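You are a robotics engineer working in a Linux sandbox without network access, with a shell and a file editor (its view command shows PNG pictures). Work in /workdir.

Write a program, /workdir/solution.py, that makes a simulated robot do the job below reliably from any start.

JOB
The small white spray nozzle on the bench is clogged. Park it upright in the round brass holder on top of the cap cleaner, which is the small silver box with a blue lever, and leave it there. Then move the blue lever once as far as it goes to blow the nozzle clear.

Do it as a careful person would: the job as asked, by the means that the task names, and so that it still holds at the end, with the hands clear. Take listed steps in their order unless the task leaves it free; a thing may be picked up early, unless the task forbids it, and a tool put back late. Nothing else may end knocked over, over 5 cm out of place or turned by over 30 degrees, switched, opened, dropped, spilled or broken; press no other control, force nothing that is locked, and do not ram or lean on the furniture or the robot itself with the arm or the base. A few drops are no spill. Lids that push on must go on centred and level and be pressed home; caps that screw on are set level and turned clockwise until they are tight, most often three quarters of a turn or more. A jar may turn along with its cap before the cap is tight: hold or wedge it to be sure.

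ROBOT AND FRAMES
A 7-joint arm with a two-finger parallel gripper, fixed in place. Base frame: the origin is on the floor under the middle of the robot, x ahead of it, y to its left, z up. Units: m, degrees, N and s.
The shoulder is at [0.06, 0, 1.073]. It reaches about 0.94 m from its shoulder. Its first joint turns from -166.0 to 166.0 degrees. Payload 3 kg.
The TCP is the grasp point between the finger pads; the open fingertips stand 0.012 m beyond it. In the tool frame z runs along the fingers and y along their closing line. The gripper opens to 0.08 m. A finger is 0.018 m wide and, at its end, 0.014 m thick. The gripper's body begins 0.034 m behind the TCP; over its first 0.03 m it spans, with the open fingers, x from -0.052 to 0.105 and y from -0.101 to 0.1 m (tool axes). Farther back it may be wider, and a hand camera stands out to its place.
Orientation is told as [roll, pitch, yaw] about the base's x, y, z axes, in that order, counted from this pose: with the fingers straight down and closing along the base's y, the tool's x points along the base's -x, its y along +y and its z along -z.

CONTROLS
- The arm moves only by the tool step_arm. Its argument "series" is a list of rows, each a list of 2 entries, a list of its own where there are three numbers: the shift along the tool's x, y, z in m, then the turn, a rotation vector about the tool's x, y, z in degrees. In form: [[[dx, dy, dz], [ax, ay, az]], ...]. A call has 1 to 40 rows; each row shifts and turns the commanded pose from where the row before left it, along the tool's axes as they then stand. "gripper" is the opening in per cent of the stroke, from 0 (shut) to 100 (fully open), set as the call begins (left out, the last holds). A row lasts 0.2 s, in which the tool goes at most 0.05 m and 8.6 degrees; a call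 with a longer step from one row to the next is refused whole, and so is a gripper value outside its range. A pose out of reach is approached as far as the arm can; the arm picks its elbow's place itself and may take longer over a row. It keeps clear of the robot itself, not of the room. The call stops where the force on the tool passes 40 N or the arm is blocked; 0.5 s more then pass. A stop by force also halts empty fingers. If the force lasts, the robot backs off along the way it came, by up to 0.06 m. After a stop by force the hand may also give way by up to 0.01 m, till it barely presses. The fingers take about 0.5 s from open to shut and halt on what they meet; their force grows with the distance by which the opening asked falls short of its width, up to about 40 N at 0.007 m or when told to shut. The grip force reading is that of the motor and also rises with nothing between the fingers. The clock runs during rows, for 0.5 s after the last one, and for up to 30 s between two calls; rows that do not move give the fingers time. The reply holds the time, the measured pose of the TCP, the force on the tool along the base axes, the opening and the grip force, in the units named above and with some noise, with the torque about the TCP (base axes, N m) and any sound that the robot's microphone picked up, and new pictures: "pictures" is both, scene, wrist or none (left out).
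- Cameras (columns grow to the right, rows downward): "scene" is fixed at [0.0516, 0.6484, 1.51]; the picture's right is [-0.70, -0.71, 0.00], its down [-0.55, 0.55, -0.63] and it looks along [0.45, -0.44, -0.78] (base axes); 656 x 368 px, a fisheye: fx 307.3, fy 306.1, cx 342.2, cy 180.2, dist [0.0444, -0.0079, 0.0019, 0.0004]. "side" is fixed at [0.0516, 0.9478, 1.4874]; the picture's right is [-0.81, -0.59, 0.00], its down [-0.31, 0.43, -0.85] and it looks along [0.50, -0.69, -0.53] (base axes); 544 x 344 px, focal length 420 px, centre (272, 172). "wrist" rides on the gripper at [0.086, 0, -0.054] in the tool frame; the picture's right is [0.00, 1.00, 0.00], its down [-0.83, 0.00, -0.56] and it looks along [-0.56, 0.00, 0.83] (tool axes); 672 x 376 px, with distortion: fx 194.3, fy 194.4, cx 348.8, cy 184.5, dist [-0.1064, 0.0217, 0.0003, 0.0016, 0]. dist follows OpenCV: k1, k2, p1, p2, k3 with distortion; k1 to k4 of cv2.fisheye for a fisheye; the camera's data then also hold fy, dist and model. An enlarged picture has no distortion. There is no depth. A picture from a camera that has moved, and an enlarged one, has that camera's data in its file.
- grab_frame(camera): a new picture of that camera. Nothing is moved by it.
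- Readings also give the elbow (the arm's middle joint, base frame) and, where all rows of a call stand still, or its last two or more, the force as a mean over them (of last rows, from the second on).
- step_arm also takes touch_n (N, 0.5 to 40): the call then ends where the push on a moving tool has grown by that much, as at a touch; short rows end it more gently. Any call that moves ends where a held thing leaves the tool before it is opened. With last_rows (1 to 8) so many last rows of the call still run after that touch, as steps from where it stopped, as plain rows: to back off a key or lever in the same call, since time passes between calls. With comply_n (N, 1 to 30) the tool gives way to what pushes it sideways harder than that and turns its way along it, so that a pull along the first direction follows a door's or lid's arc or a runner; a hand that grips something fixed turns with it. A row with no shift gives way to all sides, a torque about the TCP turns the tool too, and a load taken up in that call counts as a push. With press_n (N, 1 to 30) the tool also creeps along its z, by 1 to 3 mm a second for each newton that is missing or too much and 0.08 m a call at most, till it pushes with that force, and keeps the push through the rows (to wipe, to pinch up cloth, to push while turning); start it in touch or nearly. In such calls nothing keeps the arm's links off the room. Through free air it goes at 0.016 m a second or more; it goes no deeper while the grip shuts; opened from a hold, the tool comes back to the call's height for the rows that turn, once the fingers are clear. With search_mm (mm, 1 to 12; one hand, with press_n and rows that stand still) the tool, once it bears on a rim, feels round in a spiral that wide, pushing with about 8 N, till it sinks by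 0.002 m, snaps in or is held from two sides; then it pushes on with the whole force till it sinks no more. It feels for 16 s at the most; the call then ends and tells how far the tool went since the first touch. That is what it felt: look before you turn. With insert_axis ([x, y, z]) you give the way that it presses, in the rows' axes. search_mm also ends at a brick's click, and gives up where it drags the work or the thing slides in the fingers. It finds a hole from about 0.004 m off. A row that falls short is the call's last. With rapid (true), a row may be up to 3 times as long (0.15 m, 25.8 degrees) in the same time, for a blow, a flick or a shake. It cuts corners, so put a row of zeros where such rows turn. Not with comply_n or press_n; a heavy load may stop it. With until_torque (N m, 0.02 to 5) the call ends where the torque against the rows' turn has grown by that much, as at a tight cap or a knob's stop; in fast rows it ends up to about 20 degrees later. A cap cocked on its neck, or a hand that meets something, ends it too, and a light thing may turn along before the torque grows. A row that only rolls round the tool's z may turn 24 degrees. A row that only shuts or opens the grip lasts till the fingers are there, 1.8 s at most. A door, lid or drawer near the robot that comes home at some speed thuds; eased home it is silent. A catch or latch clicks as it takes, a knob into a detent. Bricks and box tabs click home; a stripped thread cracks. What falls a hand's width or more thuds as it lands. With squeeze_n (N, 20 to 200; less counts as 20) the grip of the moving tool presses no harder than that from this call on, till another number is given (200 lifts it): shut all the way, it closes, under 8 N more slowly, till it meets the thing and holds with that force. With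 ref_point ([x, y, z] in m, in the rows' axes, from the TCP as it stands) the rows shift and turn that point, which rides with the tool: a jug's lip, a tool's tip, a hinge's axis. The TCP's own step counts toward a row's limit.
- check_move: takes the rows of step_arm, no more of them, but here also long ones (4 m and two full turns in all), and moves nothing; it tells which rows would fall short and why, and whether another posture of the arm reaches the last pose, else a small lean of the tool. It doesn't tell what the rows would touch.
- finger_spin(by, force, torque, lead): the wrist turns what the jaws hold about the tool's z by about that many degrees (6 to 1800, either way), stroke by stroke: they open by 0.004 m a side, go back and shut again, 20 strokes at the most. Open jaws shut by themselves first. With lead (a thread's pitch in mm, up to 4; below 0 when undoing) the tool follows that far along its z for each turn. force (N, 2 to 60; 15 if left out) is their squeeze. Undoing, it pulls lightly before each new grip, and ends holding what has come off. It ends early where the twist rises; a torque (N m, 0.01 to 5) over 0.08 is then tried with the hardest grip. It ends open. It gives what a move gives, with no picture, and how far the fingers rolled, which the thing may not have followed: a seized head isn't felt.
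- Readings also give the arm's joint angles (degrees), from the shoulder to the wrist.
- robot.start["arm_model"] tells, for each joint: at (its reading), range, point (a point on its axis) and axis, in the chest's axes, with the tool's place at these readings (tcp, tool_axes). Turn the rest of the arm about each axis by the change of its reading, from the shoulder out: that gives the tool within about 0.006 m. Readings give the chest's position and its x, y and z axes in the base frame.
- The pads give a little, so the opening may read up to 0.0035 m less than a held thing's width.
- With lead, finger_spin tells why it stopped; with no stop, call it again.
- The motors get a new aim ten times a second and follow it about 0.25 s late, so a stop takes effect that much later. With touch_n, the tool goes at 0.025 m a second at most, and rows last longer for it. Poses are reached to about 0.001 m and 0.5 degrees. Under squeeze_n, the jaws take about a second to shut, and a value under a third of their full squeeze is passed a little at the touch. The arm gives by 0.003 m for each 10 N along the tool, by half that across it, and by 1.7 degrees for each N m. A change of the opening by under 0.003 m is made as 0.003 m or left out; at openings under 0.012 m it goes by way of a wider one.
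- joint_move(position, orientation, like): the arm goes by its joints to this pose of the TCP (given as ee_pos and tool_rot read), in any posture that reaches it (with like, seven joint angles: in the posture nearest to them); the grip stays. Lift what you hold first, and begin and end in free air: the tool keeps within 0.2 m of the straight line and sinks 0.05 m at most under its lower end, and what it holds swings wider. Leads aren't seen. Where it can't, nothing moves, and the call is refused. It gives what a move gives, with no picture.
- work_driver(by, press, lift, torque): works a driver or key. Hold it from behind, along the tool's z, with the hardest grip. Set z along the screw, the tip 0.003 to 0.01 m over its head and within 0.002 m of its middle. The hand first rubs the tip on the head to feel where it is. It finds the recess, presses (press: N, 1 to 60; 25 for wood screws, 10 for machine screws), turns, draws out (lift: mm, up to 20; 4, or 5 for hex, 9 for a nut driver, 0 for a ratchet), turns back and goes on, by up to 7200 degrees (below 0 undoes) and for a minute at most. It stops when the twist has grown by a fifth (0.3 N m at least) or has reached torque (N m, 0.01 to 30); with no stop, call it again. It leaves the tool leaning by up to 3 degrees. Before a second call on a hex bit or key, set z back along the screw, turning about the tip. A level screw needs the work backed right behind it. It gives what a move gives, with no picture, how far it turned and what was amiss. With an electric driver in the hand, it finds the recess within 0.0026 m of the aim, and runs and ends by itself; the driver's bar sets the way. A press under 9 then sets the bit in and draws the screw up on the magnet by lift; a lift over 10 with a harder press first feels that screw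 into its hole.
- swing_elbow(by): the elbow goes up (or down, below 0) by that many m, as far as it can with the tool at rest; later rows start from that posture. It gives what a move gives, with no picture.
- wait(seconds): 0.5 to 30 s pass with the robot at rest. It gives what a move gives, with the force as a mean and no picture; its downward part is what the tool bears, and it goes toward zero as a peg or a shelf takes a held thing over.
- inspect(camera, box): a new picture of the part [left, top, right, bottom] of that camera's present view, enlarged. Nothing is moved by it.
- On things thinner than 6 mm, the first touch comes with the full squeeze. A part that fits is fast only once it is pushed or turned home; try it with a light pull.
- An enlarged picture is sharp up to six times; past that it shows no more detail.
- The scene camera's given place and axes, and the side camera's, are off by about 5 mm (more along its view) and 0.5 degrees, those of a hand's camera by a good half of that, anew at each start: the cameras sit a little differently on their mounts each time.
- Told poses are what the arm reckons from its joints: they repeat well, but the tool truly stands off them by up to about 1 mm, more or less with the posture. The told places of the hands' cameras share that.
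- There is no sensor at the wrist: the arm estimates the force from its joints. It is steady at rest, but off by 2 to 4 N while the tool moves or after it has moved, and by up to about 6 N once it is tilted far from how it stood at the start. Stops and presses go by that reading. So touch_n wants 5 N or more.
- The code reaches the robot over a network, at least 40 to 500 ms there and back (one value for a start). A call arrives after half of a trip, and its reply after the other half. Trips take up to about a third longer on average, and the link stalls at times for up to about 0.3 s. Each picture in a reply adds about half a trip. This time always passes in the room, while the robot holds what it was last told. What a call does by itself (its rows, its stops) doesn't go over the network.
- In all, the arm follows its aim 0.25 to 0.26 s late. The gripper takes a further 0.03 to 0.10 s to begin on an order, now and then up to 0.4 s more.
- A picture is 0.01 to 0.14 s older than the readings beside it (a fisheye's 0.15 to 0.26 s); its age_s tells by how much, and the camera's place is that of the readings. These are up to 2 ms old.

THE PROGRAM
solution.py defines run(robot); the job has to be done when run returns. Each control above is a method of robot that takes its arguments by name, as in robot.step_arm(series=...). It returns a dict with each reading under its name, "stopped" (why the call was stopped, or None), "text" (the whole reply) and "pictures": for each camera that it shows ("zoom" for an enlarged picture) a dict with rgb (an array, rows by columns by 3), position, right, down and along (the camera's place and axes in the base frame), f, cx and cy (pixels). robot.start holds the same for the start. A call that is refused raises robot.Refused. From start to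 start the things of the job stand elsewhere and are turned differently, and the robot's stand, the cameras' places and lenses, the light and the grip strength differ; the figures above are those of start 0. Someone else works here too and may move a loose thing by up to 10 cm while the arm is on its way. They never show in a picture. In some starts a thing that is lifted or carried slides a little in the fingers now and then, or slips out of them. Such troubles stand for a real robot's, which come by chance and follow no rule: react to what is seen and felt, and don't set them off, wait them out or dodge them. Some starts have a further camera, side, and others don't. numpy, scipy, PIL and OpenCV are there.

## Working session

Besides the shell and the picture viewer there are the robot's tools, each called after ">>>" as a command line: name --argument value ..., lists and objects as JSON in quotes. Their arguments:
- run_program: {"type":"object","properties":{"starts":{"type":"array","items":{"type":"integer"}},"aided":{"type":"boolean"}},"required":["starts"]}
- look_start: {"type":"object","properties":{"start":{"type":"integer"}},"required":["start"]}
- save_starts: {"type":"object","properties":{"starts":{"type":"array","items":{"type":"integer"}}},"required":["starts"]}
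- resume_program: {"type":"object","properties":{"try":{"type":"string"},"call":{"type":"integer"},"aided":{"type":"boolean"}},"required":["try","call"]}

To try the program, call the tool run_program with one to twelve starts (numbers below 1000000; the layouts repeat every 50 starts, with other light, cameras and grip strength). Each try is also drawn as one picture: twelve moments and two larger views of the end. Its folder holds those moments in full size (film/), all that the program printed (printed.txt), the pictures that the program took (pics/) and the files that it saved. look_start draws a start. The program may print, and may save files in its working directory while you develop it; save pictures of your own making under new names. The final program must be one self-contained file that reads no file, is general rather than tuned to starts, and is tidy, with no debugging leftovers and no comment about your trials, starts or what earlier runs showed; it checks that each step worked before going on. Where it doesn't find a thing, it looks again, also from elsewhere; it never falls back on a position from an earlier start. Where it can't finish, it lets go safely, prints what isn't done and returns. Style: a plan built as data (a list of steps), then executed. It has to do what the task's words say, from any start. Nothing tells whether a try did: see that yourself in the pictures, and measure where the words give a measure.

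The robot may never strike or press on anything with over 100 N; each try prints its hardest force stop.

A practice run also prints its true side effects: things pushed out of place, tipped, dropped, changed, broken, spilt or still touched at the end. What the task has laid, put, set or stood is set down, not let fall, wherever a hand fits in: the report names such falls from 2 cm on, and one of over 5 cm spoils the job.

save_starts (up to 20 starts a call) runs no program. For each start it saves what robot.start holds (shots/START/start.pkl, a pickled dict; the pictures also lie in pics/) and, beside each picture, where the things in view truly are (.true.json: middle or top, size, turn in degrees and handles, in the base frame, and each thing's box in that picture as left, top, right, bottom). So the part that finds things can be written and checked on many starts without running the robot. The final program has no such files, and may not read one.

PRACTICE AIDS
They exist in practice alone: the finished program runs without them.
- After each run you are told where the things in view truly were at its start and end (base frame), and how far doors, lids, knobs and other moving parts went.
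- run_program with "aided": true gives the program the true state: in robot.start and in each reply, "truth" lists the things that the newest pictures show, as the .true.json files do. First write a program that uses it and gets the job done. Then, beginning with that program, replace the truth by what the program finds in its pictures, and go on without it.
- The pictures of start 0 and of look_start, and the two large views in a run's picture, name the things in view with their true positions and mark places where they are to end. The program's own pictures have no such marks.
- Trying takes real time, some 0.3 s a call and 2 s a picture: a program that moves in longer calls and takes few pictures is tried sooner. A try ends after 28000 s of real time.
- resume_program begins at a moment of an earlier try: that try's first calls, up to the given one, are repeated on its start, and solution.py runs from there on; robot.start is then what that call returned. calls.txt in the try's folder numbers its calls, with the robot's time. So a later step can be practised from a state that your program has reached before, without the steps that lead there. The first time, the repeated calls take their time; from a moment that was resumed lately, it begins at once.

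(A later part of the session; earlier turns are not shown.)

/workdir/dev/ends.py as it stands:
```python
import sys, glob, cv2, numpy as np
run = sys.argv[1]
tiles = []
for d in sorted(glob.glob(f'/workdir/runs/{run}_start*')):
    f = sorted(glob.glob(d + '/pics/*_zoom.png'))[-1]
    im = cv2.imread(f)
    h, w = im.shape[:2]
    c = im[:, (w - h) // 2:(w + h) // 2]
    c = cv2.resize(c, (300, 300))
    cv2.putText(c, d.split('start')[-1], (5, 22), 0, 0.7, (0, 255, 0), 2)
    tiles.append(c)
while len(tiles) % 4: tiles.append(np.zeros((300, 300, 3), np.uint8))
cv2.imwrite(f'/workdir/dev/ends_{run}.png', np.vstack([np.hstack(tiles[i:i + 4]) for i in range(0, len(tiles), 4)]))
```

>>> run_program --starts '[3018,3029,3048,3047,3007,3028,3049,3000,3012,3021,3036,3043]'

```text
start 3018: the program ran to its end; ended at 263 s after 133 calls; force stops 0; side effects: none; picture: runs/051_start3018/film.png
truly, at the start (base frame, m): clogged nozzle middle [0.192, 0.668, 0.887], turned 55.0 degrees; cap cleaner spigot top [0.403, 0.573, 0.944], turned -135.0 degrees; cap cleaner air lever middle [0.448, 0.538, 0.977], turned to -0.0 degrees (shut 0.0, open 35.0); ink bottle cap middle [0.134, 0.615, 1.021], turned -45.0 degrees; ink bottle cap middle [0.078, 0.672, 1.021], turned -45.0 degrees; ink bottle middle [0.134, 0.615, 0.947], turned -45.0 degrees; ink bottle middle [0.078, 0.672, 0.947], turned -45.0 degrees
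truly, at the end (base frame, m): clogged nozzle middle [0.403, 0.572, 0.951], turned 70.0 degrees; cap cleaner spigot top [0.403, 0.573, 0.944], turned -135.0 degrees; cap cleaner air lever middle [0.448, 0.538, 0.977], turned to -0.0 degrees (shut 0.0, open 35.0); ink bottle cap middle [0.134, 0.615, 1.021], turned -45.0 degrees; ink bottle middle [0.134, 0.615, 0.947], turned -45.0 degrees; ink bottle cap middle [0.078, 0.672, 1.021], turned -45.0 degrees; clogged caps dish middle [0.424, 0.31, 0.888], turned -45.0 degrees; ink mixer cup middle [0.262, 0.771, 0.975], slid to -0.0 (shut 0.0, open 0.005); ink bottle middle [0.078, 0.672, 0.947], turned -45.0 degrees; ink mixer switch middle [0.178, 0.729, 0.906], turned to -0.0 degrees (shut 0.0, open 50.0)
truly, parts that move: cap cleaner air lever turns from 0 (shut) to 35 (open) degrees: -0 at the start, -0 to 35 on the way, -0 at the end; ink mixer cup slides from 0 (shut) to 5 (open) mm: -0 at the start, -0 to -0 on the way, -0 at the end; ink mixer switch turns from 0 (shut) to 50 (open) degrees: -0 at the start, -0 to -0 on the way, -0 at the end; compressor switch turns from 0 (shut) to 50 (open) degrees: -0 at the start, -0 to -0 on the way, -0 at the end; compressor drain valve turns from 0 (shut) to 90 (open) degrees: 0 at the start, 0 to 0 on the way, 0 at the end; black tint pump slides from 0 (shut) to 13 (open) mm: -0 at the start, -0 to -0 on the way, -0 at the end; blue tint pump slides from 0 (shut) to 13 (open) mm: -0 at the start, -0 to -0 on the way, -0 at the end; right aerosol bench drawer slides from 0 (shut) to 360 (open) mm: 0 at the start, 0 to 0 on the way, 0 at the end
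The nozzle stands in the holder and the lever has been moved once to its stop.

start 3029: the program ran to its end; ended at 250 s after 133 calls; force stops 0; side effects: none; picture: runs/051_start3029/film.png
truly, at the start (base frame, m): clogged nozzle middle [0.109, 0.692, 0.887], turned -76.0 degrees; cap cleaner spigot top [0.368, 0.537, 0.944], turned -135.0 degrees; cap cleaner air lever middle [0.412, 0.503, 0.977], turned to -0.0 degrees (shut 0.0, open 35.0); ink bottle cap middle [0.099, 0.58, 1.021], turned -45.0 degrees; ink bottle cap middle [0.042, 0.636, 1.021], turned -45.0 degrees; ink bottle middle [0.099, 0.58, 0.947], turned -45.0 degrees; ink bottle middle [0.042, 0.636, 0.947], turned -45.0 degrees; stirring stick middle [-0.103, 0.774, 0.988], turned -45.0 degrees
truly, at the end (base frame, m): clogged nozzle middle [0.366, 0.537, 0.951], turned -69.0 degrees; cap cleaner spigot top [0.368, 0.537, 0.944], turned -135.0 degrees; cap cleaner air lever middle [0.412, 0.503, 0.977], turned to -0.0 degrees (shut 0.0, open 35.0); ink bottle cap middle [0.099, 0.58, 1.021], turned -45.0 degrees; ink bottle middle [0.099, 0.58, 0.947], turned -45.0 degrees; ink bottle cap middle [0.042, 0.636, 1.021], turned -45.0 degrees; clogged caps dish middle [0.38, 0.327, 0.888], turned -45.0 degrees; ink mixer cup middle [0.226, 0.735, 0.975], slid to -0.0 (shut 0.0, open 0.005); ink bottle middle [0.042, 0.636, 0.947], turned -45.0 degrees; ink mixer switch middle [0.142, 0.694, 0.906], turned to -0.0 degrees (shut 0.0, open 50.0)
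truly, parts that move: cap cleaner air lever turns from 0 (shut) to 35 (open) degrees: -0 at the start, -0 to 35 on the way, -0 at the end; ink mixer cup slides from 0 (shut) to 5 (open) mm: -0 at the start, -0 to -0 on the way, -0 at the end; ink mixer switch turns from 0 (shut) to 50 (open) degrees: -0 at the start, -0 to -0 on the way, -0 at the end; compressor switch turns from 0 (shut) to 50 (open) degrees: -0 at the start, -0 to -0 on the way, -0 at the end; compressor drain valve turns from 0 (shut) to 90 (open) degrees: 0 at the start, 0 to 0 on the way, 0 at the end; black tint pump slides from 0 (shut) to 13 (open) mm: -0 at the start, -0 to -0 on the way, -0 at the end; middle aerosol bench drawer slides from 0 (shut) to 360 (open) mm: 0 at the start, 0 to 0 on the way, 0 at the end
The nozzle stands in the holder and the lever has been moved once to its stop.

start 3048: the program ran to its end; ended at 352 s after 165 calls; force stops 0; side effects: none; picture: runs/051_start3048/film.png
truly, at the start (base frame, m): clogged nozzle middle [0.153, 0.665, 0.887], turned -161.0 degrees; cap cleaner spigot top [0.403, 0.502, 0.944], turned -135.0 degrees; cap cleaner air lever middle [0.448, 0.467, 0.977], turned to -0.0 degrees (shut 0.0, open 35.0); clogged caps dish middle [0.369, 0.338, 0.888], turned -45.0 degrees
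truly, at the end (base frame, m): clogged nozzle middle [0.402, 0.502, 0.951], turned 2.0 degrees; cap cleaner spigot top [0.403, 0.502, 0.944], turned -135.0 degrees; cap cleaner air lever middle [0.448, 0.467, 0.977], turned to -0.0 degrees (shut 0.0, open 35.0); ink bottle cap middle [0.134, 0.544, 1.021], turned -45.0 degrees; clogged caps dish middle [0.369, 0.338, 0.888], turned -45.0 degrees; ink bottle middle [0.134, 0.544, 0.947], turned -45.0 degrees; ink bottle cap middle [0.078, 0.601, 1.021], turned -45.0 degrees; ink mixer cup middle [0.262, 0.7, 0.975], slid to -0.0 (shut 0.0, open 0.005); ink bottle middle [0.078, 0.601, 0.947], turned -45.0 degrees; ink mixer switch middle [0.178, 0.659, 0.906], turned to -0.0 degrees (shut 0.0, open 50.0)
truly, parts that move: cap cleaner air lever turns from 0 (shut) to 35 (open) degrees: -0 at the start, -0 to 35 on the way, -0 at the end; ink mixer cup slides from 0 (shut) to 5 (open) mm: -0 at the start, -0 to -0 on the way, -0 at the end; ink mixer switch turns from 0 (shut) to 50 (open) degrees: -0 at the start, -0 to -0 on the way, -0 at the end; compressor switch turns from 0 (shut) to 50 (open) degrees: -0 at the start, -0 to -0 on the way, -0 at the end; compressor drain valve turns from 0 (shut) to 90 (open) degrees: 0 at the start, 0 to 0 on the way, 0 at the end; black tint pump slides from 0 (shut) to 13 (open) mm: -0 at the start, -0 to -0 on the way, -0 at the end; blue tint pump slides from 0 (shut) to 13 (open) mm: -0 at the start, -0 to -0 on the way, -0 at the end; yellow tint pump slides from 0 (shut) to 13 (open) mm: -0 at the start, -0 to -0 on the way, -0 at the end
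The nozzle stands in the holder and the lever has been moved once to its stop.

start 3047: the program ran to its end; ended at 279 s after 129 calls; force stops 0; side effects: none; picture: runs/051_start3047/film.png
truly, at the start (base frame, m): clogged nozzle middle [0.118, 0.665, 0.887], turned 13.0 degrees; cap cleaner spigot top [0.085, 0.75, 0.944], turned -135.0 degrees; cap cleaner air lever middle [0.129, 0.715, 0.977], turned to -0.0 degrees (shut 0.0, open 35.0); compressor switch middle [0.464, 0.493, 1.059], turned to -0.0 degrees (shut 0.0, open 50.0); compressor drain valve middle [0.448, 0.448, 0.949], turned to 0.0 degrees (shut 0.0, open 90.0)
truly, at the end (base frame, m): clogged nozzle middle [0.083, 0.75, 0.951], turned -82.0 degrees; cap cleaner spigot top [0.085, 0.75, 0.944], turned -135.0 degrees; cap cleaner air lever middle [0.129, 0.715, 0.977], turned to -0.0 degrees (shut 0.0, open 35.0); ink bottle cap middle [-0.184, 0.792, 1.021], turned -45.0 degrees; clogged caps dish middle [0.081, 0.555, 0.888], turned -45.0 degrees; ink bottle middle [-0.184, 0.792, 0.947], turned -45.0 degrees; ink bottle cap middle [-0.241, 0.848, 1.021], turned -45.0 degrees; ink mixer cup middle [-0.057, 0.948, 0.975], slid to -0.0 (shut 0.0, open 0.005); ink bottle middle [-0.241, 0.848, 0.947], turned -45.0 degrees; ink mixer switch middle [-0.141, 0.906, 0.906], turned to -0.0 degrees (shut 0.0, open 50.0)
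truly, parts that move: cap cleaner air lever turns from 0 (shut) to 35 (open) degrees: -0 at the start, -0 to 35 on the way, -0 at the end; compressor switch turns from 0 (shut) to 50 (open) degrees: -0 at the start, -0 to -0 on the way, -0 at the end; compressor drain valve turns from 0 (shut) to 90 (open) degrees: 0 at the start, 0 to 0 on the way, 0 at the end; ink mixer cup slides from 0 (shut) to 5 (open) mm: -0 at the start, -0 to -0 on the way, -0 at the end; ink mixer switch turns from 0 (shut) to 50 (open) degrees: -0 at the start, -0 to -0 on the way, -0 at the end; right aerosol bench drawer slides from 0 (shut) to 360 (open) mm: 0 at the start, 0 to 0 on the way, 0 at the end
The nozzle stands in the holder and the lever has been moved once to its stop.

start 3007: the program ran to its end; ended at 314 s after 129 calls; force stops 0; side effects: none; picture: runs/051_start3007/film.png
truly, at the start (base frame, m): clogged nozzle middle [0.013, 0.672, 0.887], turned -28.0 degrees; cap cleaner spigot top [0.368, 0.537, 0.944], turned -135.0 degrees; cap cleaner air lever middle [0.412, 0.503, 0.977], turned to -0.0 degrees (shut 0.0, open 35.0); compressor switch middle [0.747, 0.28, 1.059], turned to -0.0 degrees (shut 0.0, open 50.0); compressor drain valve middle [0.731, 0.236, 0.949], turned to 0.0 degrees (shut 0.0, open 90.0)
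truly, at the end (base frame, m): clogged nozzle middle [0.367, 0.537, 0.951], turned -21.0 degrees; cap cleaner spigot top [0.368, 0.537, 0.944], turned -135.0 degrees; cap cleaner air lever middle [0.412, 0.503, 0.977], turned to -0.0 degrees (shut 0.0, open 35.0); ink bottle cap middle [0.099, 0.58, 1.021], turned -45.0 degrees; clogged caps dish middle [0.349, 0.358, 0.888], turned -45.0 degrees; ink bottle middle [0.099, 0.58, 0.947], turned -45.0 degrees; ink bottle cap middle [0.042, 0.636, 1.021], turned -45.0 degrees; ink mixer cup middle [0.226, 0.735, 0.975], slid to -0.0 (shut 0.0, open 0.005); ink bottle middle [0.042, 0.636, 0.947], turned -45.0 degrees; ink mixer switch middle [0.142, 0.694, 0.906], turned to -0.0 degrees (shut 0.0, open 50.0)
truly, parts that move: cap cleaner air lever turns from 0 (shut) to 35 (open) degrees: -0 at the start, -0 to 35 on the way, -0 at the end; compressor switch turns from 0 (shut) to 50 (open) degrees: -0 at the start, -0 to -0 on the way, -0 at the end; compressor drain valve turns from 0 (shut) to 90 (open) degrees: 0 at the start, 0 to 0 on the way, 0 at the end; ink mixer cup slides from 0 (shut) to 5 (open) mm: -0 at the start, -0 to -0 on the way, -0 at the end; ink mixer switch turns from 0 (shut) to 50 (open) degrees: -0 at the start, -0 to -0 on the way, -0 at the end; black tint pump slides from 0 (shut) to 13 (open) mm: -0 at the start, -0 to -0 on the way, -0 at the end; blue tint pump slides from 0 (shut) to 13 (open) mm: -0 at the start, -0 to -0 on the way, -0 at the end; yellow tint pump slides from 0 (shut) to 13 (open) mm: -0 at the start, -0 to -0 on the way, -0 at the end
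The nozzle stands in the holder and the lever has been moved once to its stop.

start 3028: the program ran to its end; ended at 758 s after 171 calls; force stops 0; side effects: none; picture: runs/051_start3028/film.png
truly, at the start (base frame, m): clogged nozzle middle [0.379, -0.708, 0.887], turned -47.0 degrees; cap cleaner spigot top [0.37, -0.59, 0.944], turned 90.0 degrees; cap cleaner air lever middle [0.314, -0.597, 0.977], turned to -0.0 degrees (shut 0.0, open 35.0); ink bottle cap middle [0.59, -0.43, 1.021], turned -180.0 degrees; ink bottle cap middle [0.67, -0.43, 1.021], turned 180.0 degrees; ink bottle middle [0.59, -0.43, 0.947], turned -180.0 degrees; ink bottle middle [0.67, -0.43, 0.947], turned 180.0 degrees
truly, at the end (base frame, m): clogged nozzle middle [0.34, -0.798, 0.887], turned -57.0 degrees; cap cleaner spigot top [0.37, -0.59, 0.944], turned 90.0 degrees; cap cleaner air lever middle [0.314, -0.597, 0.977], turned to -0.0 degrees (shut 0.0, open 35.0); ink bottle cap middle [0.59, -0.43, 1.021], turned -180.0 degrees; ink bottle middle [0.59, -0.43, 0.947], turned -180.0 degrees; ink bottle cap middle [0.67, -0.43, 1.021], turned 180.0 degrees; clogged caps dish middle [0.17, -0.531, 0.888], turned -180.0 degrees; ink mixer cup middle [0.61, -0.63, 0.975], slid to -0.0 (shut 0.0, open 0.005); ink bottle middle [0.67, -0.43, 0.947], turned 180.0 degrees; ink mixer switch middle [0.64, -0.541, 0.906], turned to -0.0 degrees (shut 0.0, open 50.0)
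truly, parts that move: cap cleaner air lever turns from 0 (shut) to 35 (open) degrees: -0 at the start, -0 to -0 on the way, -0 at the end; ink mixer cup slides from 0 (shut) to 5 (open) mm: -0 at the start, -0 to -0 on the way, -0 at the end; ink mixer switch turns from 0 (shut) to 50 (open) degrees: -0 at the start, -0 to -0 on the way, -0 at the end; compressor switch turns from 0 (shut) to 50 (open) degrees: -0 at the start, -0 to -0 on the way, -0 at the end; compressor drain valve turns from 0 (shut) to 90 (open) degrees: 0 at the start, 0 to 0 on the way, 0 at the end; black tint pump slides from 0 (shut) to 13 (open) mm: -0 at the start, -0 to -0 on the way, -0 at the end
Could not stand the nozzle where it can be taken: the nozzle is no longer where it was.
Could not stand the nozzle where it can be taken: the hand has no room at the nozzle.
Could not stand the nozzle where it can be taken: the hand has no room at the nozzle.
Could not stand the nozzle where it can be taken: the hand has no room at the nozzle.
Could not stand the nozzle where it can be taken: the hand has no room at the nozzle.
Could not stand the nozzle where it can be taken: the hand has no room at the nozzle.
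Could not stand the nozzle where it can be taken: the hand has no room at the nozzle.
Could not stand the nozzle where it can be taken: the hand has no room at the nozzle.
Could not stand the nozzle where it can be taken: the hand has no room at the nozzle.
Could not stand the nozzle where it can be taken: the hand has no room at the nozzle.
Could not stand the nozzle where it can be taken: the hand has no room at the nozzle.
Could not stand the nozzle where it can be taken: the hand has no room at the nozzle.
Not done: find the nozzle; stand the nozzle where it can be taken; pick up the nozzle; park the nozzle in the holder; see that the nozzle stands in the holder; move the lever once to its stop; see that the nozzle has stayed in the holder; take the hand clear.

start 3049: the program ran to its end; ended at 271 s after 134 calls; force stops 0; side effects: none; picture: runs/051_start3049/film.png
truly, at the start (base frame, m): clogged nozzle middle [0.219, -0.727, 0.887], turned -17.0 degrees; cap cleaner spigot top [0.12, -0.69, 0.944], turned 90.0 degrees; cap cleaner air lever middle [0.064, -0.697, 0.977], turned to -0.0 degrees (shut 0.0, open 35.0); clogged caps dish middle [-0.004, -0.55, 0.888], turned -180.0 degrees
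truly, at the end (base frame, m): clogged nozzle middle [0.12, -0.69, 0.951], turned 18.0 degrees; cap cleaner spigot top [0.12, -0.69, 0.944], turned 90.0 degrees; cap cleaner air lever middle [0.064, -0.697, 0.977], turned to -0.0 degrees (shut 0.0, open 35.0); ink bottle cap middle [0.34, -0.53, 1.021], turned -180.0 degrees; clogged caps dish middle [-0.004, -0.55, 0.888], turned -180.0 degrees; ink bottle middle [0.34, -0.53, 0.947], turned -180.0 degrees; ink bottle cap middle [0.42, -0.53, 1.021], turned 180.0 degrees; ink mixer cup middle [0.36, -0.73, 0.975], slid to -0.0 (shut 0.0, open 0.005); ink bottle middle [0.42, -0.53, 0.947], turned 180.0 degrees; ink mixer switch middle [0.39, -0.641, 0.906], turned to -0.0 degrees (shut 0.0, open 50.0)
truly, parts that move: cap cleaner air lever turns from 0 (shut) to 35 (open) degrees: -0 at the start, -0 to 35 on the way, -0 at the end; ink mixer cup slides from 0 (shut) to 5 (open) mm: -0 at the start, -0 to -0 on the way, -0 at the end; ink mixer switch turns from 0 (shut) to 50 (open) degrees: -0 at the start, -0 to -0 on the way, -0 at the end; compressor switch turns from 0 (shut) to 50 (open) degrees: -0 at the start, -0 to -0 on the way, -0 at the end; compressor drain valve turns from 0 (shut) to 90 (open) degrees: 0 at the start, 0 to 0 on the way, 0 at the end; black tint pump slides from 0 (shut) to 13 (open) mm: -0 at the start, -0 to -0 on the way, -0 at the end
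The nozzle stands in the holder and the lever has been moved once to its stop.

start 3000: the program ran to its end; ended at 170 s after 85 calls; force stops 0; side effects: none; picture: runs/051_start3000/film.png
truly, at the start (base frame, m): clogged nozzle middle [0.543, 0.424, 0.887], turned -87.0 degrees; cap cleaner spigot top [0.368, 0.608, 0.944], turned -135.0 degrees; cap cleaner air lever middle [0.412, 0.573, 0.977], turned to -0.0 degrees (shut 0.0, open 35.0); clogged caps dish middle [0.526, 0.252, 0.888], turned -45.0 degrees
truly, at the end (base frame, m): clogged nozzle middle [0.366, 0.608, 0.951], turned -76.0 degrees; cap cleaner spigot top [0.368, 0.608, 0.944], turned -135.0 degrees; cap cleaner air lever middle [0.412, 0.573, 0.977], turned to -0.0 degrees (shut 0.0, open 35.0); ink bottle cap middle [0.099, 0.651, 1.021], turned -45.0 degrees; ink bottle middle [0.099, 0.651, 0.947], turned -45.0 degrees; ink bottle cap middle [0.042, 0.707, 1.021], turned -45.0 degrees; ink mixer cup middle [0.226, 0.806, 0.975], slid to -0.0 (shut 0.0, open 0.005); ink bottle middle [0.042, 0.707, 0.947], turned -45.0 degrees; ink mixer switch middle [0.142, 0.765, 0.906], turned to -0.0 degrees (shut 0.0, open 50.0)
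truly, parts that move: cap cleaner air lever turns from 0 (shut) to 35 (open) degrees: -0 at the start, -0 to 35 on the way, -0 at the end; compressor switch turns from 0 (shut) to 50 (open) degrees: -0 at the start, -0 to -0 on the way, -0 at the end; compressor drain valve turns from 0 (shut) to 90 (open) degrees: 0 at the start, 0 to 0 on the way, 0 at the end; red spray paint nozzle slides from 0 (shut) to 3 (open) mm: -0 at the start, -0 to -0 on the way, -0 at the end; ink mixer cup slides from 0 (shut) to 5 (open) mm: -0 at the start, -0 to -0 on the way, -0 at the end; ink mixer switch turns from 0 (shut) to 50 (open) degrees: -0 at the start, -0 to -0 on the way, -0 at the end; black tint pump slides from 0 (shut) to 13 (open) mm: -0 at the start, -0 to -0 on the way, -0 at the end; right aerosol bench drawer slides from 0 (shut) to 360 (open) mm: 0 at the start, 0 to 0 on the way, 0 at the end
The nozzle stands in the holder and the lever has been moved once to its stop.

start 3012: the program ran to its end; ended at 188 s after 88 calls; force stops 0; side effects: none; picture: runs/051_start3012/film.png
truly, at the start (base frame, m): clogged nozzle middle [0.255, 0.485, 0.887], turned 77.0 degrees; cap cleaner spigot top [0.403, 0.573, 0.944], turned -135.0 degrees; cap cleaner air lever middle [0.448, 0.538, 0.977], turned to -0.0 degrees (shut 0.0, open 35.0); clogged caps dish middle [0.481, 0.297, 0.888], turned -45.0 degrees
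truly, at the end (base frame, m): clogged nozzle middle [0.403, 0.573, 0.951], turned 77.0 degrees; cap cleaner spigot top [0.403, 0.573, 0.944], turned -135.0 degrees; cap cleaner air lever middle [0.448, 0.538, 0.977], turned to -0.0 degrees (shut 0.0, open 35.0); ink bottle cap middle [0.134, 0.615, 1.021], turned -45.0 degrees; ink bottle middle [0.134, 0.615, 0.947], turned -45.0 degrees; ink bottle cap middle [0.078, 0.672, 1.021], turned -45.0 degrees; ink mixer cup middle [0.262, 0.771, 0.975], slid to -0.0 (shut 0.0, open 0.005); ink bottle middle [0.078, 0.672, 0.947], turned -45.0 degrees; clogged caps dish middle [0.481, 0.297, 0.888], turned -45.0 degrees; ink mixer switch middle [0.178, 0.729, 0.906], turned to -0.0 degrees (shut 0.0, open 50.0)
truly, parts that move: cap cleaner air lever turns from 0 (shut) to 35 (open) degrees: -0 at the start, -0 to 35 on the way, -0 at the end; ink mixer cup slides from 0 (shut) to 5 (open) mm: -0 at the start, -0 to -0 on the way, -0 at the end; ink mixer switch turns from 0 (shut) to 50 (open) degrees: -0 at the start, -0 to -0 on the way, -0 at the end; compressor switch turns from 0 (shut) to 50 (open) degrees: -0 at the start, -0 to -0 on the way, -0 at the end; compressor drain valve turns from 0 (shut) to 90 (open) degrees: 0 at the start, 0 to 0 on the way, 0 at the end; black tint pump slides from 0 (shut) to 13 (open) mm: -0 at the start, -0 to -0 on the way, -0 at the end; blue tint pump slides from 0 (shut) to 13 (open) mm: -0 at the start, -0 to -0 on the way, -0 at the end; right aerosol bench drawer slides from 0 (shut) to 360 (open) mm: 0 at the start, 0 to 0 on the way, 0 at the end
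The nozzle stands in the holder and the lever has been moved once to its stop.

start 3021: the program ran to its end; ended at 177 s after 90 calls; force stops 0; side effects: none; picture: runs/051_start3021/film.png
truly, at the start (base frame, m): clogged nozzle middle [0.508, 0.083, 0.887], turned 105.0 degrees; cap cleaner spigot top [0.59, 0.07, 0.944], turned 180.0 degrees; cap cleaner air lever middle [0.597, 0.014, 0.977], turned to -0.0 degrees (shut 0.0, open 35.0); clogged caps dish middle [0.45, -0.188, 0.888], turned -90.0 degrees; compressor switch middle [0.676, -0.38, 1.059], turned to -0.0 degrees (shut 0.0, open 50.0); compressor drain valve middle [0.633, -0.4, 0.949], turned to 0.0 degrees (shut 0.0, open 90.0)
truly, at the end (base frame, m): clogged nozzle middle [0.59, 0.069, 0.951], turned 86.0 degrees; cap cleaner spigot top [0.59, 0.07, 0.944], turned 180.0 degrees; cap cleaner air lever middle [0.597, 0.014, 0.977], turned to -0.0 degrees (shut 0.0, open 35.0); ink bottle cap middle [0.43, 0.29, 1.021], turned -90.0 degrees; ink bottle middle [0.43, 0.29, 0.947], turned -90.0 degrees; ink bottle cap middle [0.43, 0.37, 1.021], turned -90.0 degrees; ink mixer cup middle [0.63, 0.31, 0.975], slid to -0.0 (shut 0.0, open 0.005); ink bottle middle [0.43, 0.37, 0.947], turned -90.0 degrees; clogged caps dish middle [0.45, -0.188, 0.888], turned -90.0 degrees; ink mixer switch middle [0.542, 0.34, 0.906], turned to -0.0 degrees (shut 0.0, open 50.0)
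truly, parts that move: cap cleaner air lever turns from 0 (shut) to 35 (open) degrees: -0 at the start, -0 to 35 on the way, -0 at the end; compressor switch turns from 0 (shut) to 50 (open) degrees: -0 at the start, -0 to -0 on the way, -0 at the end; compressor drain valve turns from 0 (shut) to 90 (open) degrees: 0 at the start, 0 to 0 on the way, 0 at the end; ink mixer cup slides from 0 (shut) to 5 (open) mm: -0 at the start, -0 to -0 on the way, -0 at the end; ink mixer switch turns from 0 (shut) to 50 (open) degrees: -0 at the start, -0 to -0 on the way, -0 at the end; black tint pump slides from 0 (shut) to 13 (open) mm: -0 at the start, -0 to -0 on the way, -0 at the end; blue tint pump slides from 0 (shut) to 13 (open) mm: -0 at the start, -0 to -0 on the way, -0 at the end; yellow tint pump slides from 0 (shut) to 13 (open) mm: -0 at the start, -0 to -0 on the way, -0 at the end
The nozzle stands in the holder and the lever has been moved once to its stop.

start 3036: the program ran to its end; ended at 315 s after 159 calls; force stops 0; side effects: none; picture: runs/051_start3036/film.png
truly, at the start (base frame, m): clogged nozzle middle [0.181, 0.597, 0.887], turned -28.0 degrees; cap cleaner spigot top [0.332, 0.573, 0.944], turned -135.0 degrees; cap cleaner air lever middle [0.377, 0.538, 0.977], turned to -0.0 degrees (shut 0.0, open 35.0); ink bottle cap middle [0.064, 0.615, 1.021], turned -45.0 degrees; ink bottle cap middle [0.007, 0.672, 1.021], turned -45.0 degrees; ink bottle middle [0.064, 0.615, 0.947], turned -45.0 degrees; ink bottle middle [0.007, 0.672, 0.947], turned -45.0 degrees
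truly, at the end (base frame, m): clogged nozzle middle [0.332, 0.573, 0.951], turned -132.0 degrees; cap cleaner spigot top [0.332, 0.573, 0.944], turned -135.0 degrees; cap cleaner air lever middle [0.377, 0.538, 0.977], turned to -0.0 degrees (shut 0.0, open 35.0); ink bottle cap middle [0.064, 0.615, 1.021], turned -45.0 degrees; ink bottle middle [0.064, 0.615, 0.947], turned -45.0 degrees; clogged caps dish middle [0.335, 0.372, 0.888], turned -45.0 degrees; ink bottle cap middle [0.007, 0.672, 1.021], turned -45.0 degrees; ink mixer cup middle [0.191, 0.771, 0.975], slid to -0.0 (shut 0.0, open 0.005); ink bottle middle [0.007, 0.672, 0.947], turned -45.0 degrees; ink mixer switch middle [0.107, 0.729, 0.906], turned to -0.0 degrees (shut 0.0, open 50.0)
truly, parts that move: cap cleaner air lever turns from 0 (shut) to 35 (open) degrees: -0 at the start, -0 to 35 on the way, -0 at the end; ink mixer switch turns from 0 (shut) to 50 (open) degrees: -0 at the start, -0 to -0 on the way, -0 at the end; ink mixer cup slides from 0 (shut) to 5 (open) mm: -0 at the start, -0 to -0 on the way, -0 at the end; compressor switch turns from 0 (shut) to 50 (open) degrees: -0 at the start, -0 to -0 on the way, -0 at the end; compressor drain valve turns from 0 (shut) to 90 (open) degrees: 0 at the start, 0 to 0 on the way, 0 at the end; black tint pump slides from 0 (shut) to 13 (open) mm: -0 at the start, -0 to -0 on the way, -0 at the end
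Could not pick up the nozzle: the nozzle is no longer where it was.
The nozzle stands in the holder and the lever has been moved once to its stop.

start 3043: the program ran to its end; ended at 174 s after 88 calls; force stops 0; side effects: none; picture: runs/051_start3043/film.png
truly, at the start (base frame, m): clogged nozzle middle [0.309, 0.364, 0.887], turned -36.0 degrees; cap cleaner spigot top [0.332, 0.502, 0.944], turned -135.0 degrees; cap cleaner air lever middle [0.377, 0.467, 0.977], turned to -0.0 degrees (shut 0.0, open 35.0); compressor switch middle [0.712, 0.245, 1.059], turned to -0.0 degrees (shut 0.0, open 50.0); clogged caps dish middle [0.426, 0.313, 0.888], turned -45.0 degrees
truly, at the end (base frame, m): clogged nozzle middle [0.332, 0.502, 0.951], turned -44.0 degrees; cap cleaner spigot top [0.332, 0.502, 0.944], turned -135.0 degrees; cap cleaner air lever middle [0.377, 0.467, 0.977], turned to -0.0 degrees (shut 0.0, open 35.0); ink bottle cap middle [0.064, 0.544, 1.021], turned -45.0 degrees; ink bottle middle [0.064, 0.544, 0.947], turned -45.0 degrees; ink bottle cap middle [0.007, 0.601, 1.021], turned -45.0 degrees; clogged caps dish middle [0.426, 0.313, 0.888], turned -45.0 degrees; ink mixer cup middle [0.191, 0.7, 0.975], slid to -0.0 (shut 0.0, open 0.005); ink bottle middle [0.007, 0.601, 0.947], turned -45.0 degrees; ink mixer switch middle [0.107, 0.659, 0.906], turned to -0.0 degrees (shut 0.0, open 50.0)
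truly, parts that move: cap cleaner air lever turns from 0 (shut) to 35 (open) degrees: -0 at the start, -0 to 35 on the way, -0 at the end; compressor switch turns from 0 (shut) to 50 (open) degrees: -0 at the start, -0 to -0 on the way, -0 at the end; ink mixer cup slides from 0 (shut) to 5 (open) mm: -0 at the start, -0 to -0 on the way, -0 at the end; ink mixer switch turns from 0 (shut) to 50 (open) degrees: -0 at the start, -0 to -0 on the way, -0 at the end; compressor drain valve turns from 0 (shut) to 90 (open) degrees: 0 at the start, 0 to 0 on the way, 0 at the end; black tint pump slides from 0 (shut) to 13 (open) mm: -0 at the start, -0 to -0 on the way, -0 at the end; blue tint pump slides from 0 (shut) to 13 (open) mm: -0 at the start, -0 to -0 on the way, -0 at the end; yellow tint pump slides from 0 (shut) to 13 (open) mm: -0 at the start, -0 to -0 on the way, -0 at the end
The nozzle stands in the holder and the lever has been moved once to its stop.
```

```bash
cd /workdir; cmp solution.py dev/final_050.py && echo same; wc -l solution.py; ls runs | tail -14; python3 dev/ends.py 051; cat runs/051_start3028/printed.txt; cat runs/051_start3028/calls.txt | tail -30
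```

```text
same
1643 solution.py
049_start2029
050_start2029
051_start3000
051_start3007
051_start3012
051_start3018
051_start3021
051_start3028
051_start3029
051_start3036
051_start3043
051_start3047
051_start3048
051_start3049
Could not stand the nozzle where it can be taken: the nozzle is no longer where it was.
Could not stand the nozzle where it can be taken: the hand has no room at the nozzle.
Could not stand the nozzle where it can be taken: the hand has no room at the nozzle.
Could not stand the nozzle where it can be taken: the hand has no room at the nozzle.
Could not stand the nozzle where it can be taken: the hand has no room at the nozzle.
Could not stand the nozzle where it can be taken: the hand has no room at the nozzle.
Could not stand the nozzle where it can be taken: the hand has no room at the nozzle.
Could not stand the nozzle where it can be taken: the hand has no room at the nozzle.
Could not stand the nozzle where it can be taken: the hand has no room at the nozzle.
Could not stand the nozzle where it can be taken: the hand has no room at the nozzle.
Could not stand the nozzle where it can be taken: the hand has no room at the nozzle.
Could not stand the nozzle where it can be taken: the hand has no room at the nozzle.
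Not done: find the nozzle; stand the nozzle where it can be taken; pick up the nozzle; park the nozzle in the holder; see that the nozzle stands in the holder; move the lever once to its stop; see that the nozzle has stayed in the holder; take the hand clear.
142 547.5 s inspect
143 548.2 s check_move
144 553.5 s step_arm
145 553.6 s inspect
146 583.9 s check_move
147 588.9 s step_arm
148 589.1 s inspect
149 589.9 s check_move
150 596.1 s step_arm
151 596.3 s inspect
152 626.5 s check_move
153 632.3 s step_arm
154 632.5 s inspect
155 633.4 s check_move
156 638.8 s step_arm
157 639.0 s inspect
158 669.2 s check_move
159 674.2 s step_arm
160 674.4 s inspect
161 675.3 s check_move
162 680.3 s step_arm
163 680.5 s inspect
164 710.7 s check_move
165 716.5 s step_arm
166 716.7 s inspect
167 717.5 s check_move
168 723.0 s step_arm
169 723.2 s inspect
170 753.4 s check_move
171 757.7 s step_arm
```

View /workdir/runs/051_start3028/film.png

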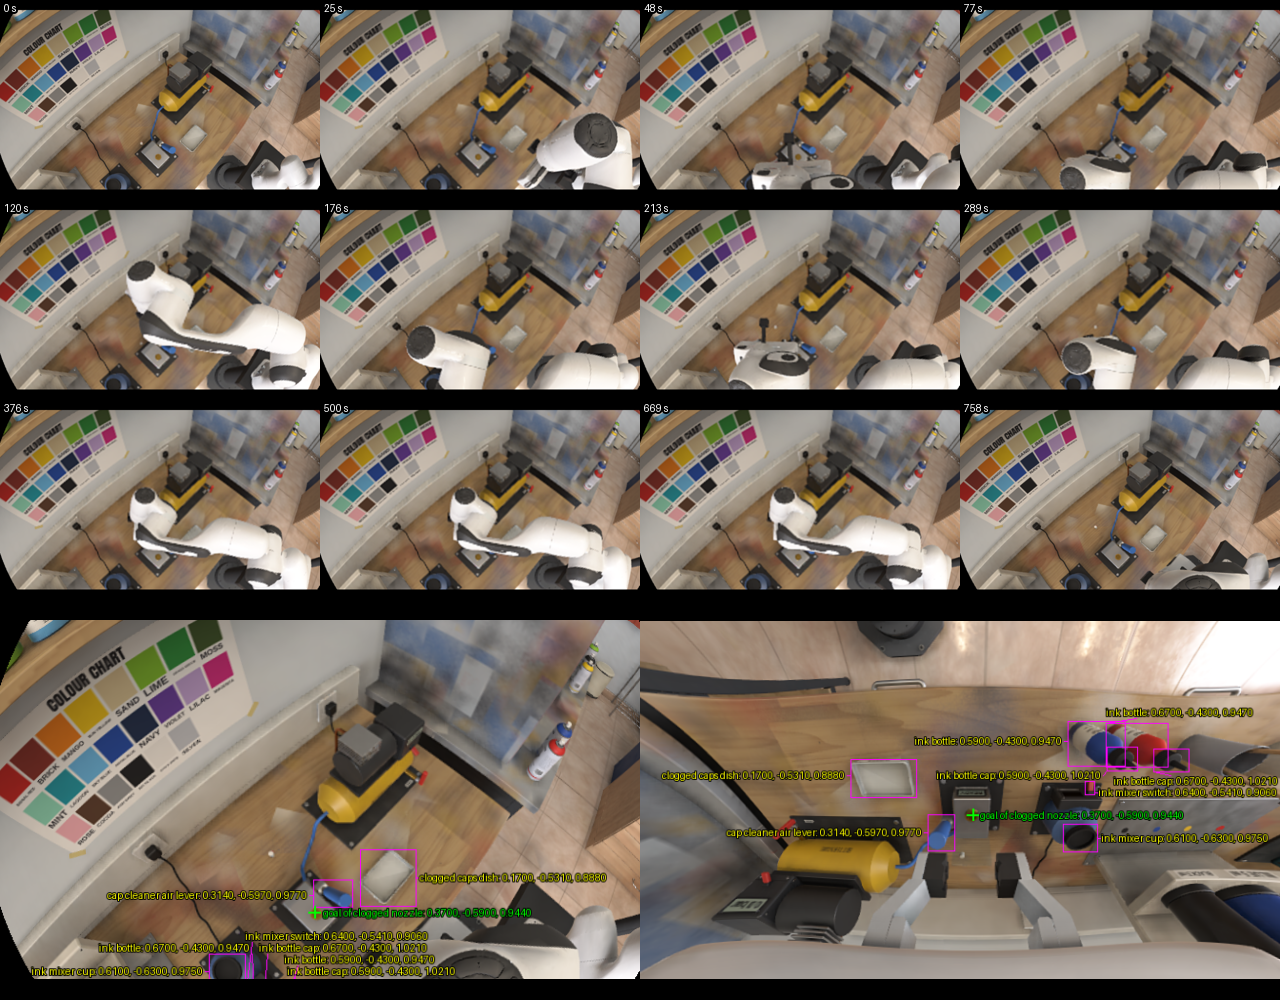

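View /workdir/dev/ends_051.png

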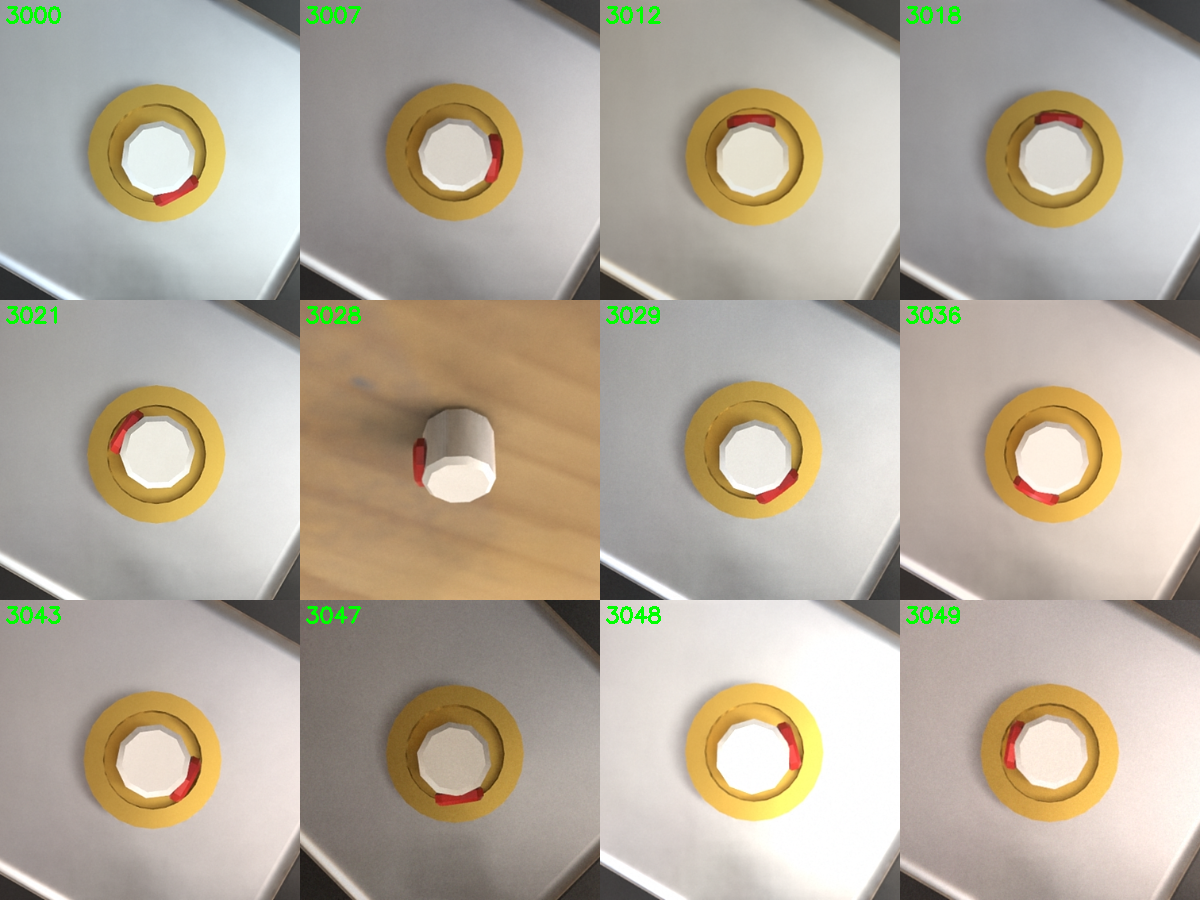

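```bash
cd /workdir; for d in runs/051_start*; do echo "== $d"; sort $d/printed.txt | uniq -c | cut -c1-220; done; ls runs/051_start3000; ls dev/parts; grep -n "no room at the nozzle" solution.py; grep -n "^def \|^class \|    def " solution.py
```

```text
== runs/051_start3000
      1 The nozzle stands in the holder and the lever has been moved once to its stop.
== runs/051_start3007
      1 The nozzle stands in the holder and the lever has been moved once to its stop.
== runs/051_start3012
      1 The nozzle stands in the holder and the lever has been moved once to its stop.
== runs/051_start3018
      1 The nozzle stands in the holder and the lever has been moved once to its stop.
== runs/051_start3021
      1 The nozzle stands in the holder and the lever has been moved once to its stop.
== runs/051_start3028
     11 Could not stand the nozzle where it can be taken: the hand has no room at the nozzle.
      1 Could not stand the nozzle where it can be taken: the nozzle is no longer where it was.
      1 Not done: find the nozzle; stand the nozzle where it can be taken; pick up the nozzle; park the nozzle in the holder; see that the nozzle stands in the holder; move the lever once to its stop; see that the nozzle
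== runs/051_start3029
      1 The nozzle stands in the holder and the lever has been moved once to its stop.
== runs/051_start3036
      1 Could not pick up the nozzle: the nozzle is no longer where it was.
      1 The nozzle stands in the holder and the lever has been moved once to its stop.
== runs/051_start3043
      1 The nozzle stands in the holder and the lever has been moved once to its stop.
== runs/051_start3047
      1 The nozzle stands in the holder and the lever has been moved once to its stop.
== runs/051_start3048
      1 The nozzle stands in the holder and the lever has been moved once to its stop.
== runs/051_start3049
      1 The nozzle stands in the holder and the lever has been moved once to its stop.
calls.txt
film
film.png
pics
printed.txt
solution.py
00_head.py
10_core.py
20_calib.py
30_cleaner.py
40_map.py
50_nozzle.py
60_arm.py
70_job.py
80_plan.py
90_dev.py
1517:                raise Trouble("the hand has no room at the nozzle")
19:class Trouble(Exception):
23:class OutOfReach(Trouble):
29:def unit(v):
33:def heading(degrees):
38:def level_axes(yaw):
42:def bearing(v):
46:def wrap(degrees):
50:def ring(centre, axis, radius, count=24):
56:def lattice(*axes):
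60:def between(values, low, high):
64:def search_grid(score, centre, spans, counts, rounds):
80:class View:
84:    def __init__(self, picture, mount=np.zeros(6)):
97:    def slopes(self, points):
101:    def project(self, points):
112:    def rays(self, pixels):
118:    def on_level(self, pixels, z):
122:    def scale(self, point):
126:    def holds(self, pixels, border=0):
129:    def logs(self, blur):
132:    def without_hand(self, image):
140:def sample(image, pixels):
147:def outline(pixels, count):
162:def edge_strength(logs, points, normals, offsets, colour):
169:def fit_outlines(views, model, guess, leeway, reaches, faint=0.08):
180:    def probe(reach):
201:        def misfit(step):
222:def camera_shift(pictures, gap):
234:    def matcher(width):
237:        def score(shifts):
268:def lever_line(angle):
273:def lever_grip(angle):
279:def box_corners(low, high):
283:def placed(points, poses):
290:def blobs(image, sizes, count):
297:def spot_cleaner(views):
309:    def score(poses):
335:def fit_cleaner(views, pose, turning):
340:    def model(values, view):
350:def fit_cup(view, rim):
361:def tool_axes(poses):
367:def flanges(poses):
372:def shifted(pose, shift):
376:def spread(waypoints, step, turn=8.0):
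385:def effort(change):
390:def fingertip_drop(tilt):
395:def hand_balls(gap):
398:    def both(*offsets):
425:def middle(stack):
433:def cleaner_distance(points):
448:def dish_distance(points):
455:class Bench:
461:    def __init__(self, pose):
470:    def layers(self, distance, cells):
473:    def world(self, local):
476:    def local(self, points):
479:    def measure(self, views):
485:        def level(height):
543:    def find_dish(self, views, tones):
549:        def score(poses):
553:        def fit(part):
564:    def bare_parts(self, tops):
575:    def vacate(self, place, radius=0.015):
580:    def distance(self, points):
585:    def room(self, poses, gap, load=None):
596:    def in_sight(self, eyes, place):
612:def nozzle_parts(centre, axis, view):
621:def white_spots(views, level):
646:def match_nozzle(view, centre, axes, span):
656:        def score(shifts):
670:def meeting_point(views, pixels, guess, trust):
680:def fit_nozzle(views, centre, axis, leeway):
684:    def pose(values):
692:def sighting(view, centre, axis, span):
699:def find_pose(views, place):
715:def find_outlet(views, centre, axis):
740:def standing_in_cup(view, seat):
764:def told_axes(reply):
768:class Arm:
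771:    def __init__(self, robot):
784:    def note(self, reply, azimuth):
791:    def unwrap(self, azimuth, place):
796:    def forward(self, joints):
805:    def can_follow(self, waypoints, joints):
823:    def forearm(self, poses):
831:    def neutral(self, pose):
835:    def reaches(self, *poses):
838:    def rows(self, poses):
844:    def confirms(self, path):
848:    def follow(self, waypoints, step=0.04, **options):
863:    def go(self, waypoints, step=0.04, **options):
868:    def settle(self, pose):
874:    def back_off(self, length):
883:    def raise_elbow(self):
892:    def jump(self, pose):
904:    def is_twisted(self, beyond=75):
907:    def untwist(self, beyond=75):
912:    def lookout(self, radial, spin=120):
918:    def come_round(self):
926:    def grip(self, gap, **options):
930:    def open(self, gap):
934:    def wide(self):
937:    def close(self, place, width):
956:def strain(room):
961:class Planner:
964:    def __init__(self, arm, bench, gap, load=None):
968:    def room(self, poses):
972:    def rate(self, paths, count=10):
987:    def exits(self, pose):
993:    def drafts(self, start, goal):
1010:    def way(self, goal):
1014:        def ranked(paths):
1019:        def is_easy(way):
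1036:    def climb(self, height):
1049:    def travel(self, goal):
1078:def moves_left(rise):
1085:def best_release(tops, most_fall=27):
1094:class Job:
1097:    def __init__(self, robot):
1105:    def planner(self):
1108:    def over_cleaner(self, along, back, height, azimuth, tilt):
1116:    def swing_to(self, pose):
1132:    def find_cleaner(self):
1154:    def survey(self):
1169:    def map_bench(self):
1184:    def dock_pose(self, tilt, height):
1189:    def seat(self):
1193:    def measure_holder(self):
1205:    def white_things(self, views):
1217:    def look_at(self, place, wish, distances=(0.16, 0.21, 0.27, 0.33)):
1233:    def in_holder(self):
1240:    def view_pair(self, place):
1244:        def new_side(rays):
1254:    def examine(self, place, again=True):
1264:    def top_end(self, centre, axis, outlets, view):
1277:    def suspects(self):
1290:    def look_round(self, place, count):
1294:        def new_side(rays):
1304:    def find_nozzle(self):
1326:    def grasp_options(self, sidestep):
1346:    def choose_grasp(self):
1365:    def plan_grasp(self):
1381:    def plan_drag(self, least):
1397:    def drag(self, first, last):
1409:    def check_place(self):
1420:    def take(self, grasp):
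1442:    def holds(self, load=None):
1447:    def check_load(self):
1457:    def release(self, place):
1463:    def lower_and_release(self, pose, slack):
1476:    def can_stand_up(self, release):
1482:    def set_down(self):
1509:    def present_nozzle(self):
1526:    def pick_up(self):
1529:    def park(self):
1533:        def seated():
1546:    def check_parked(self):
1553:    def at_lever(self, angle):
1559:    def work_lever(self):
1578:    def clear_hand(self):
1587:    def let_go(self):
1617:def attempt(robot, job, aim, action):
1626:def run(robot):
```

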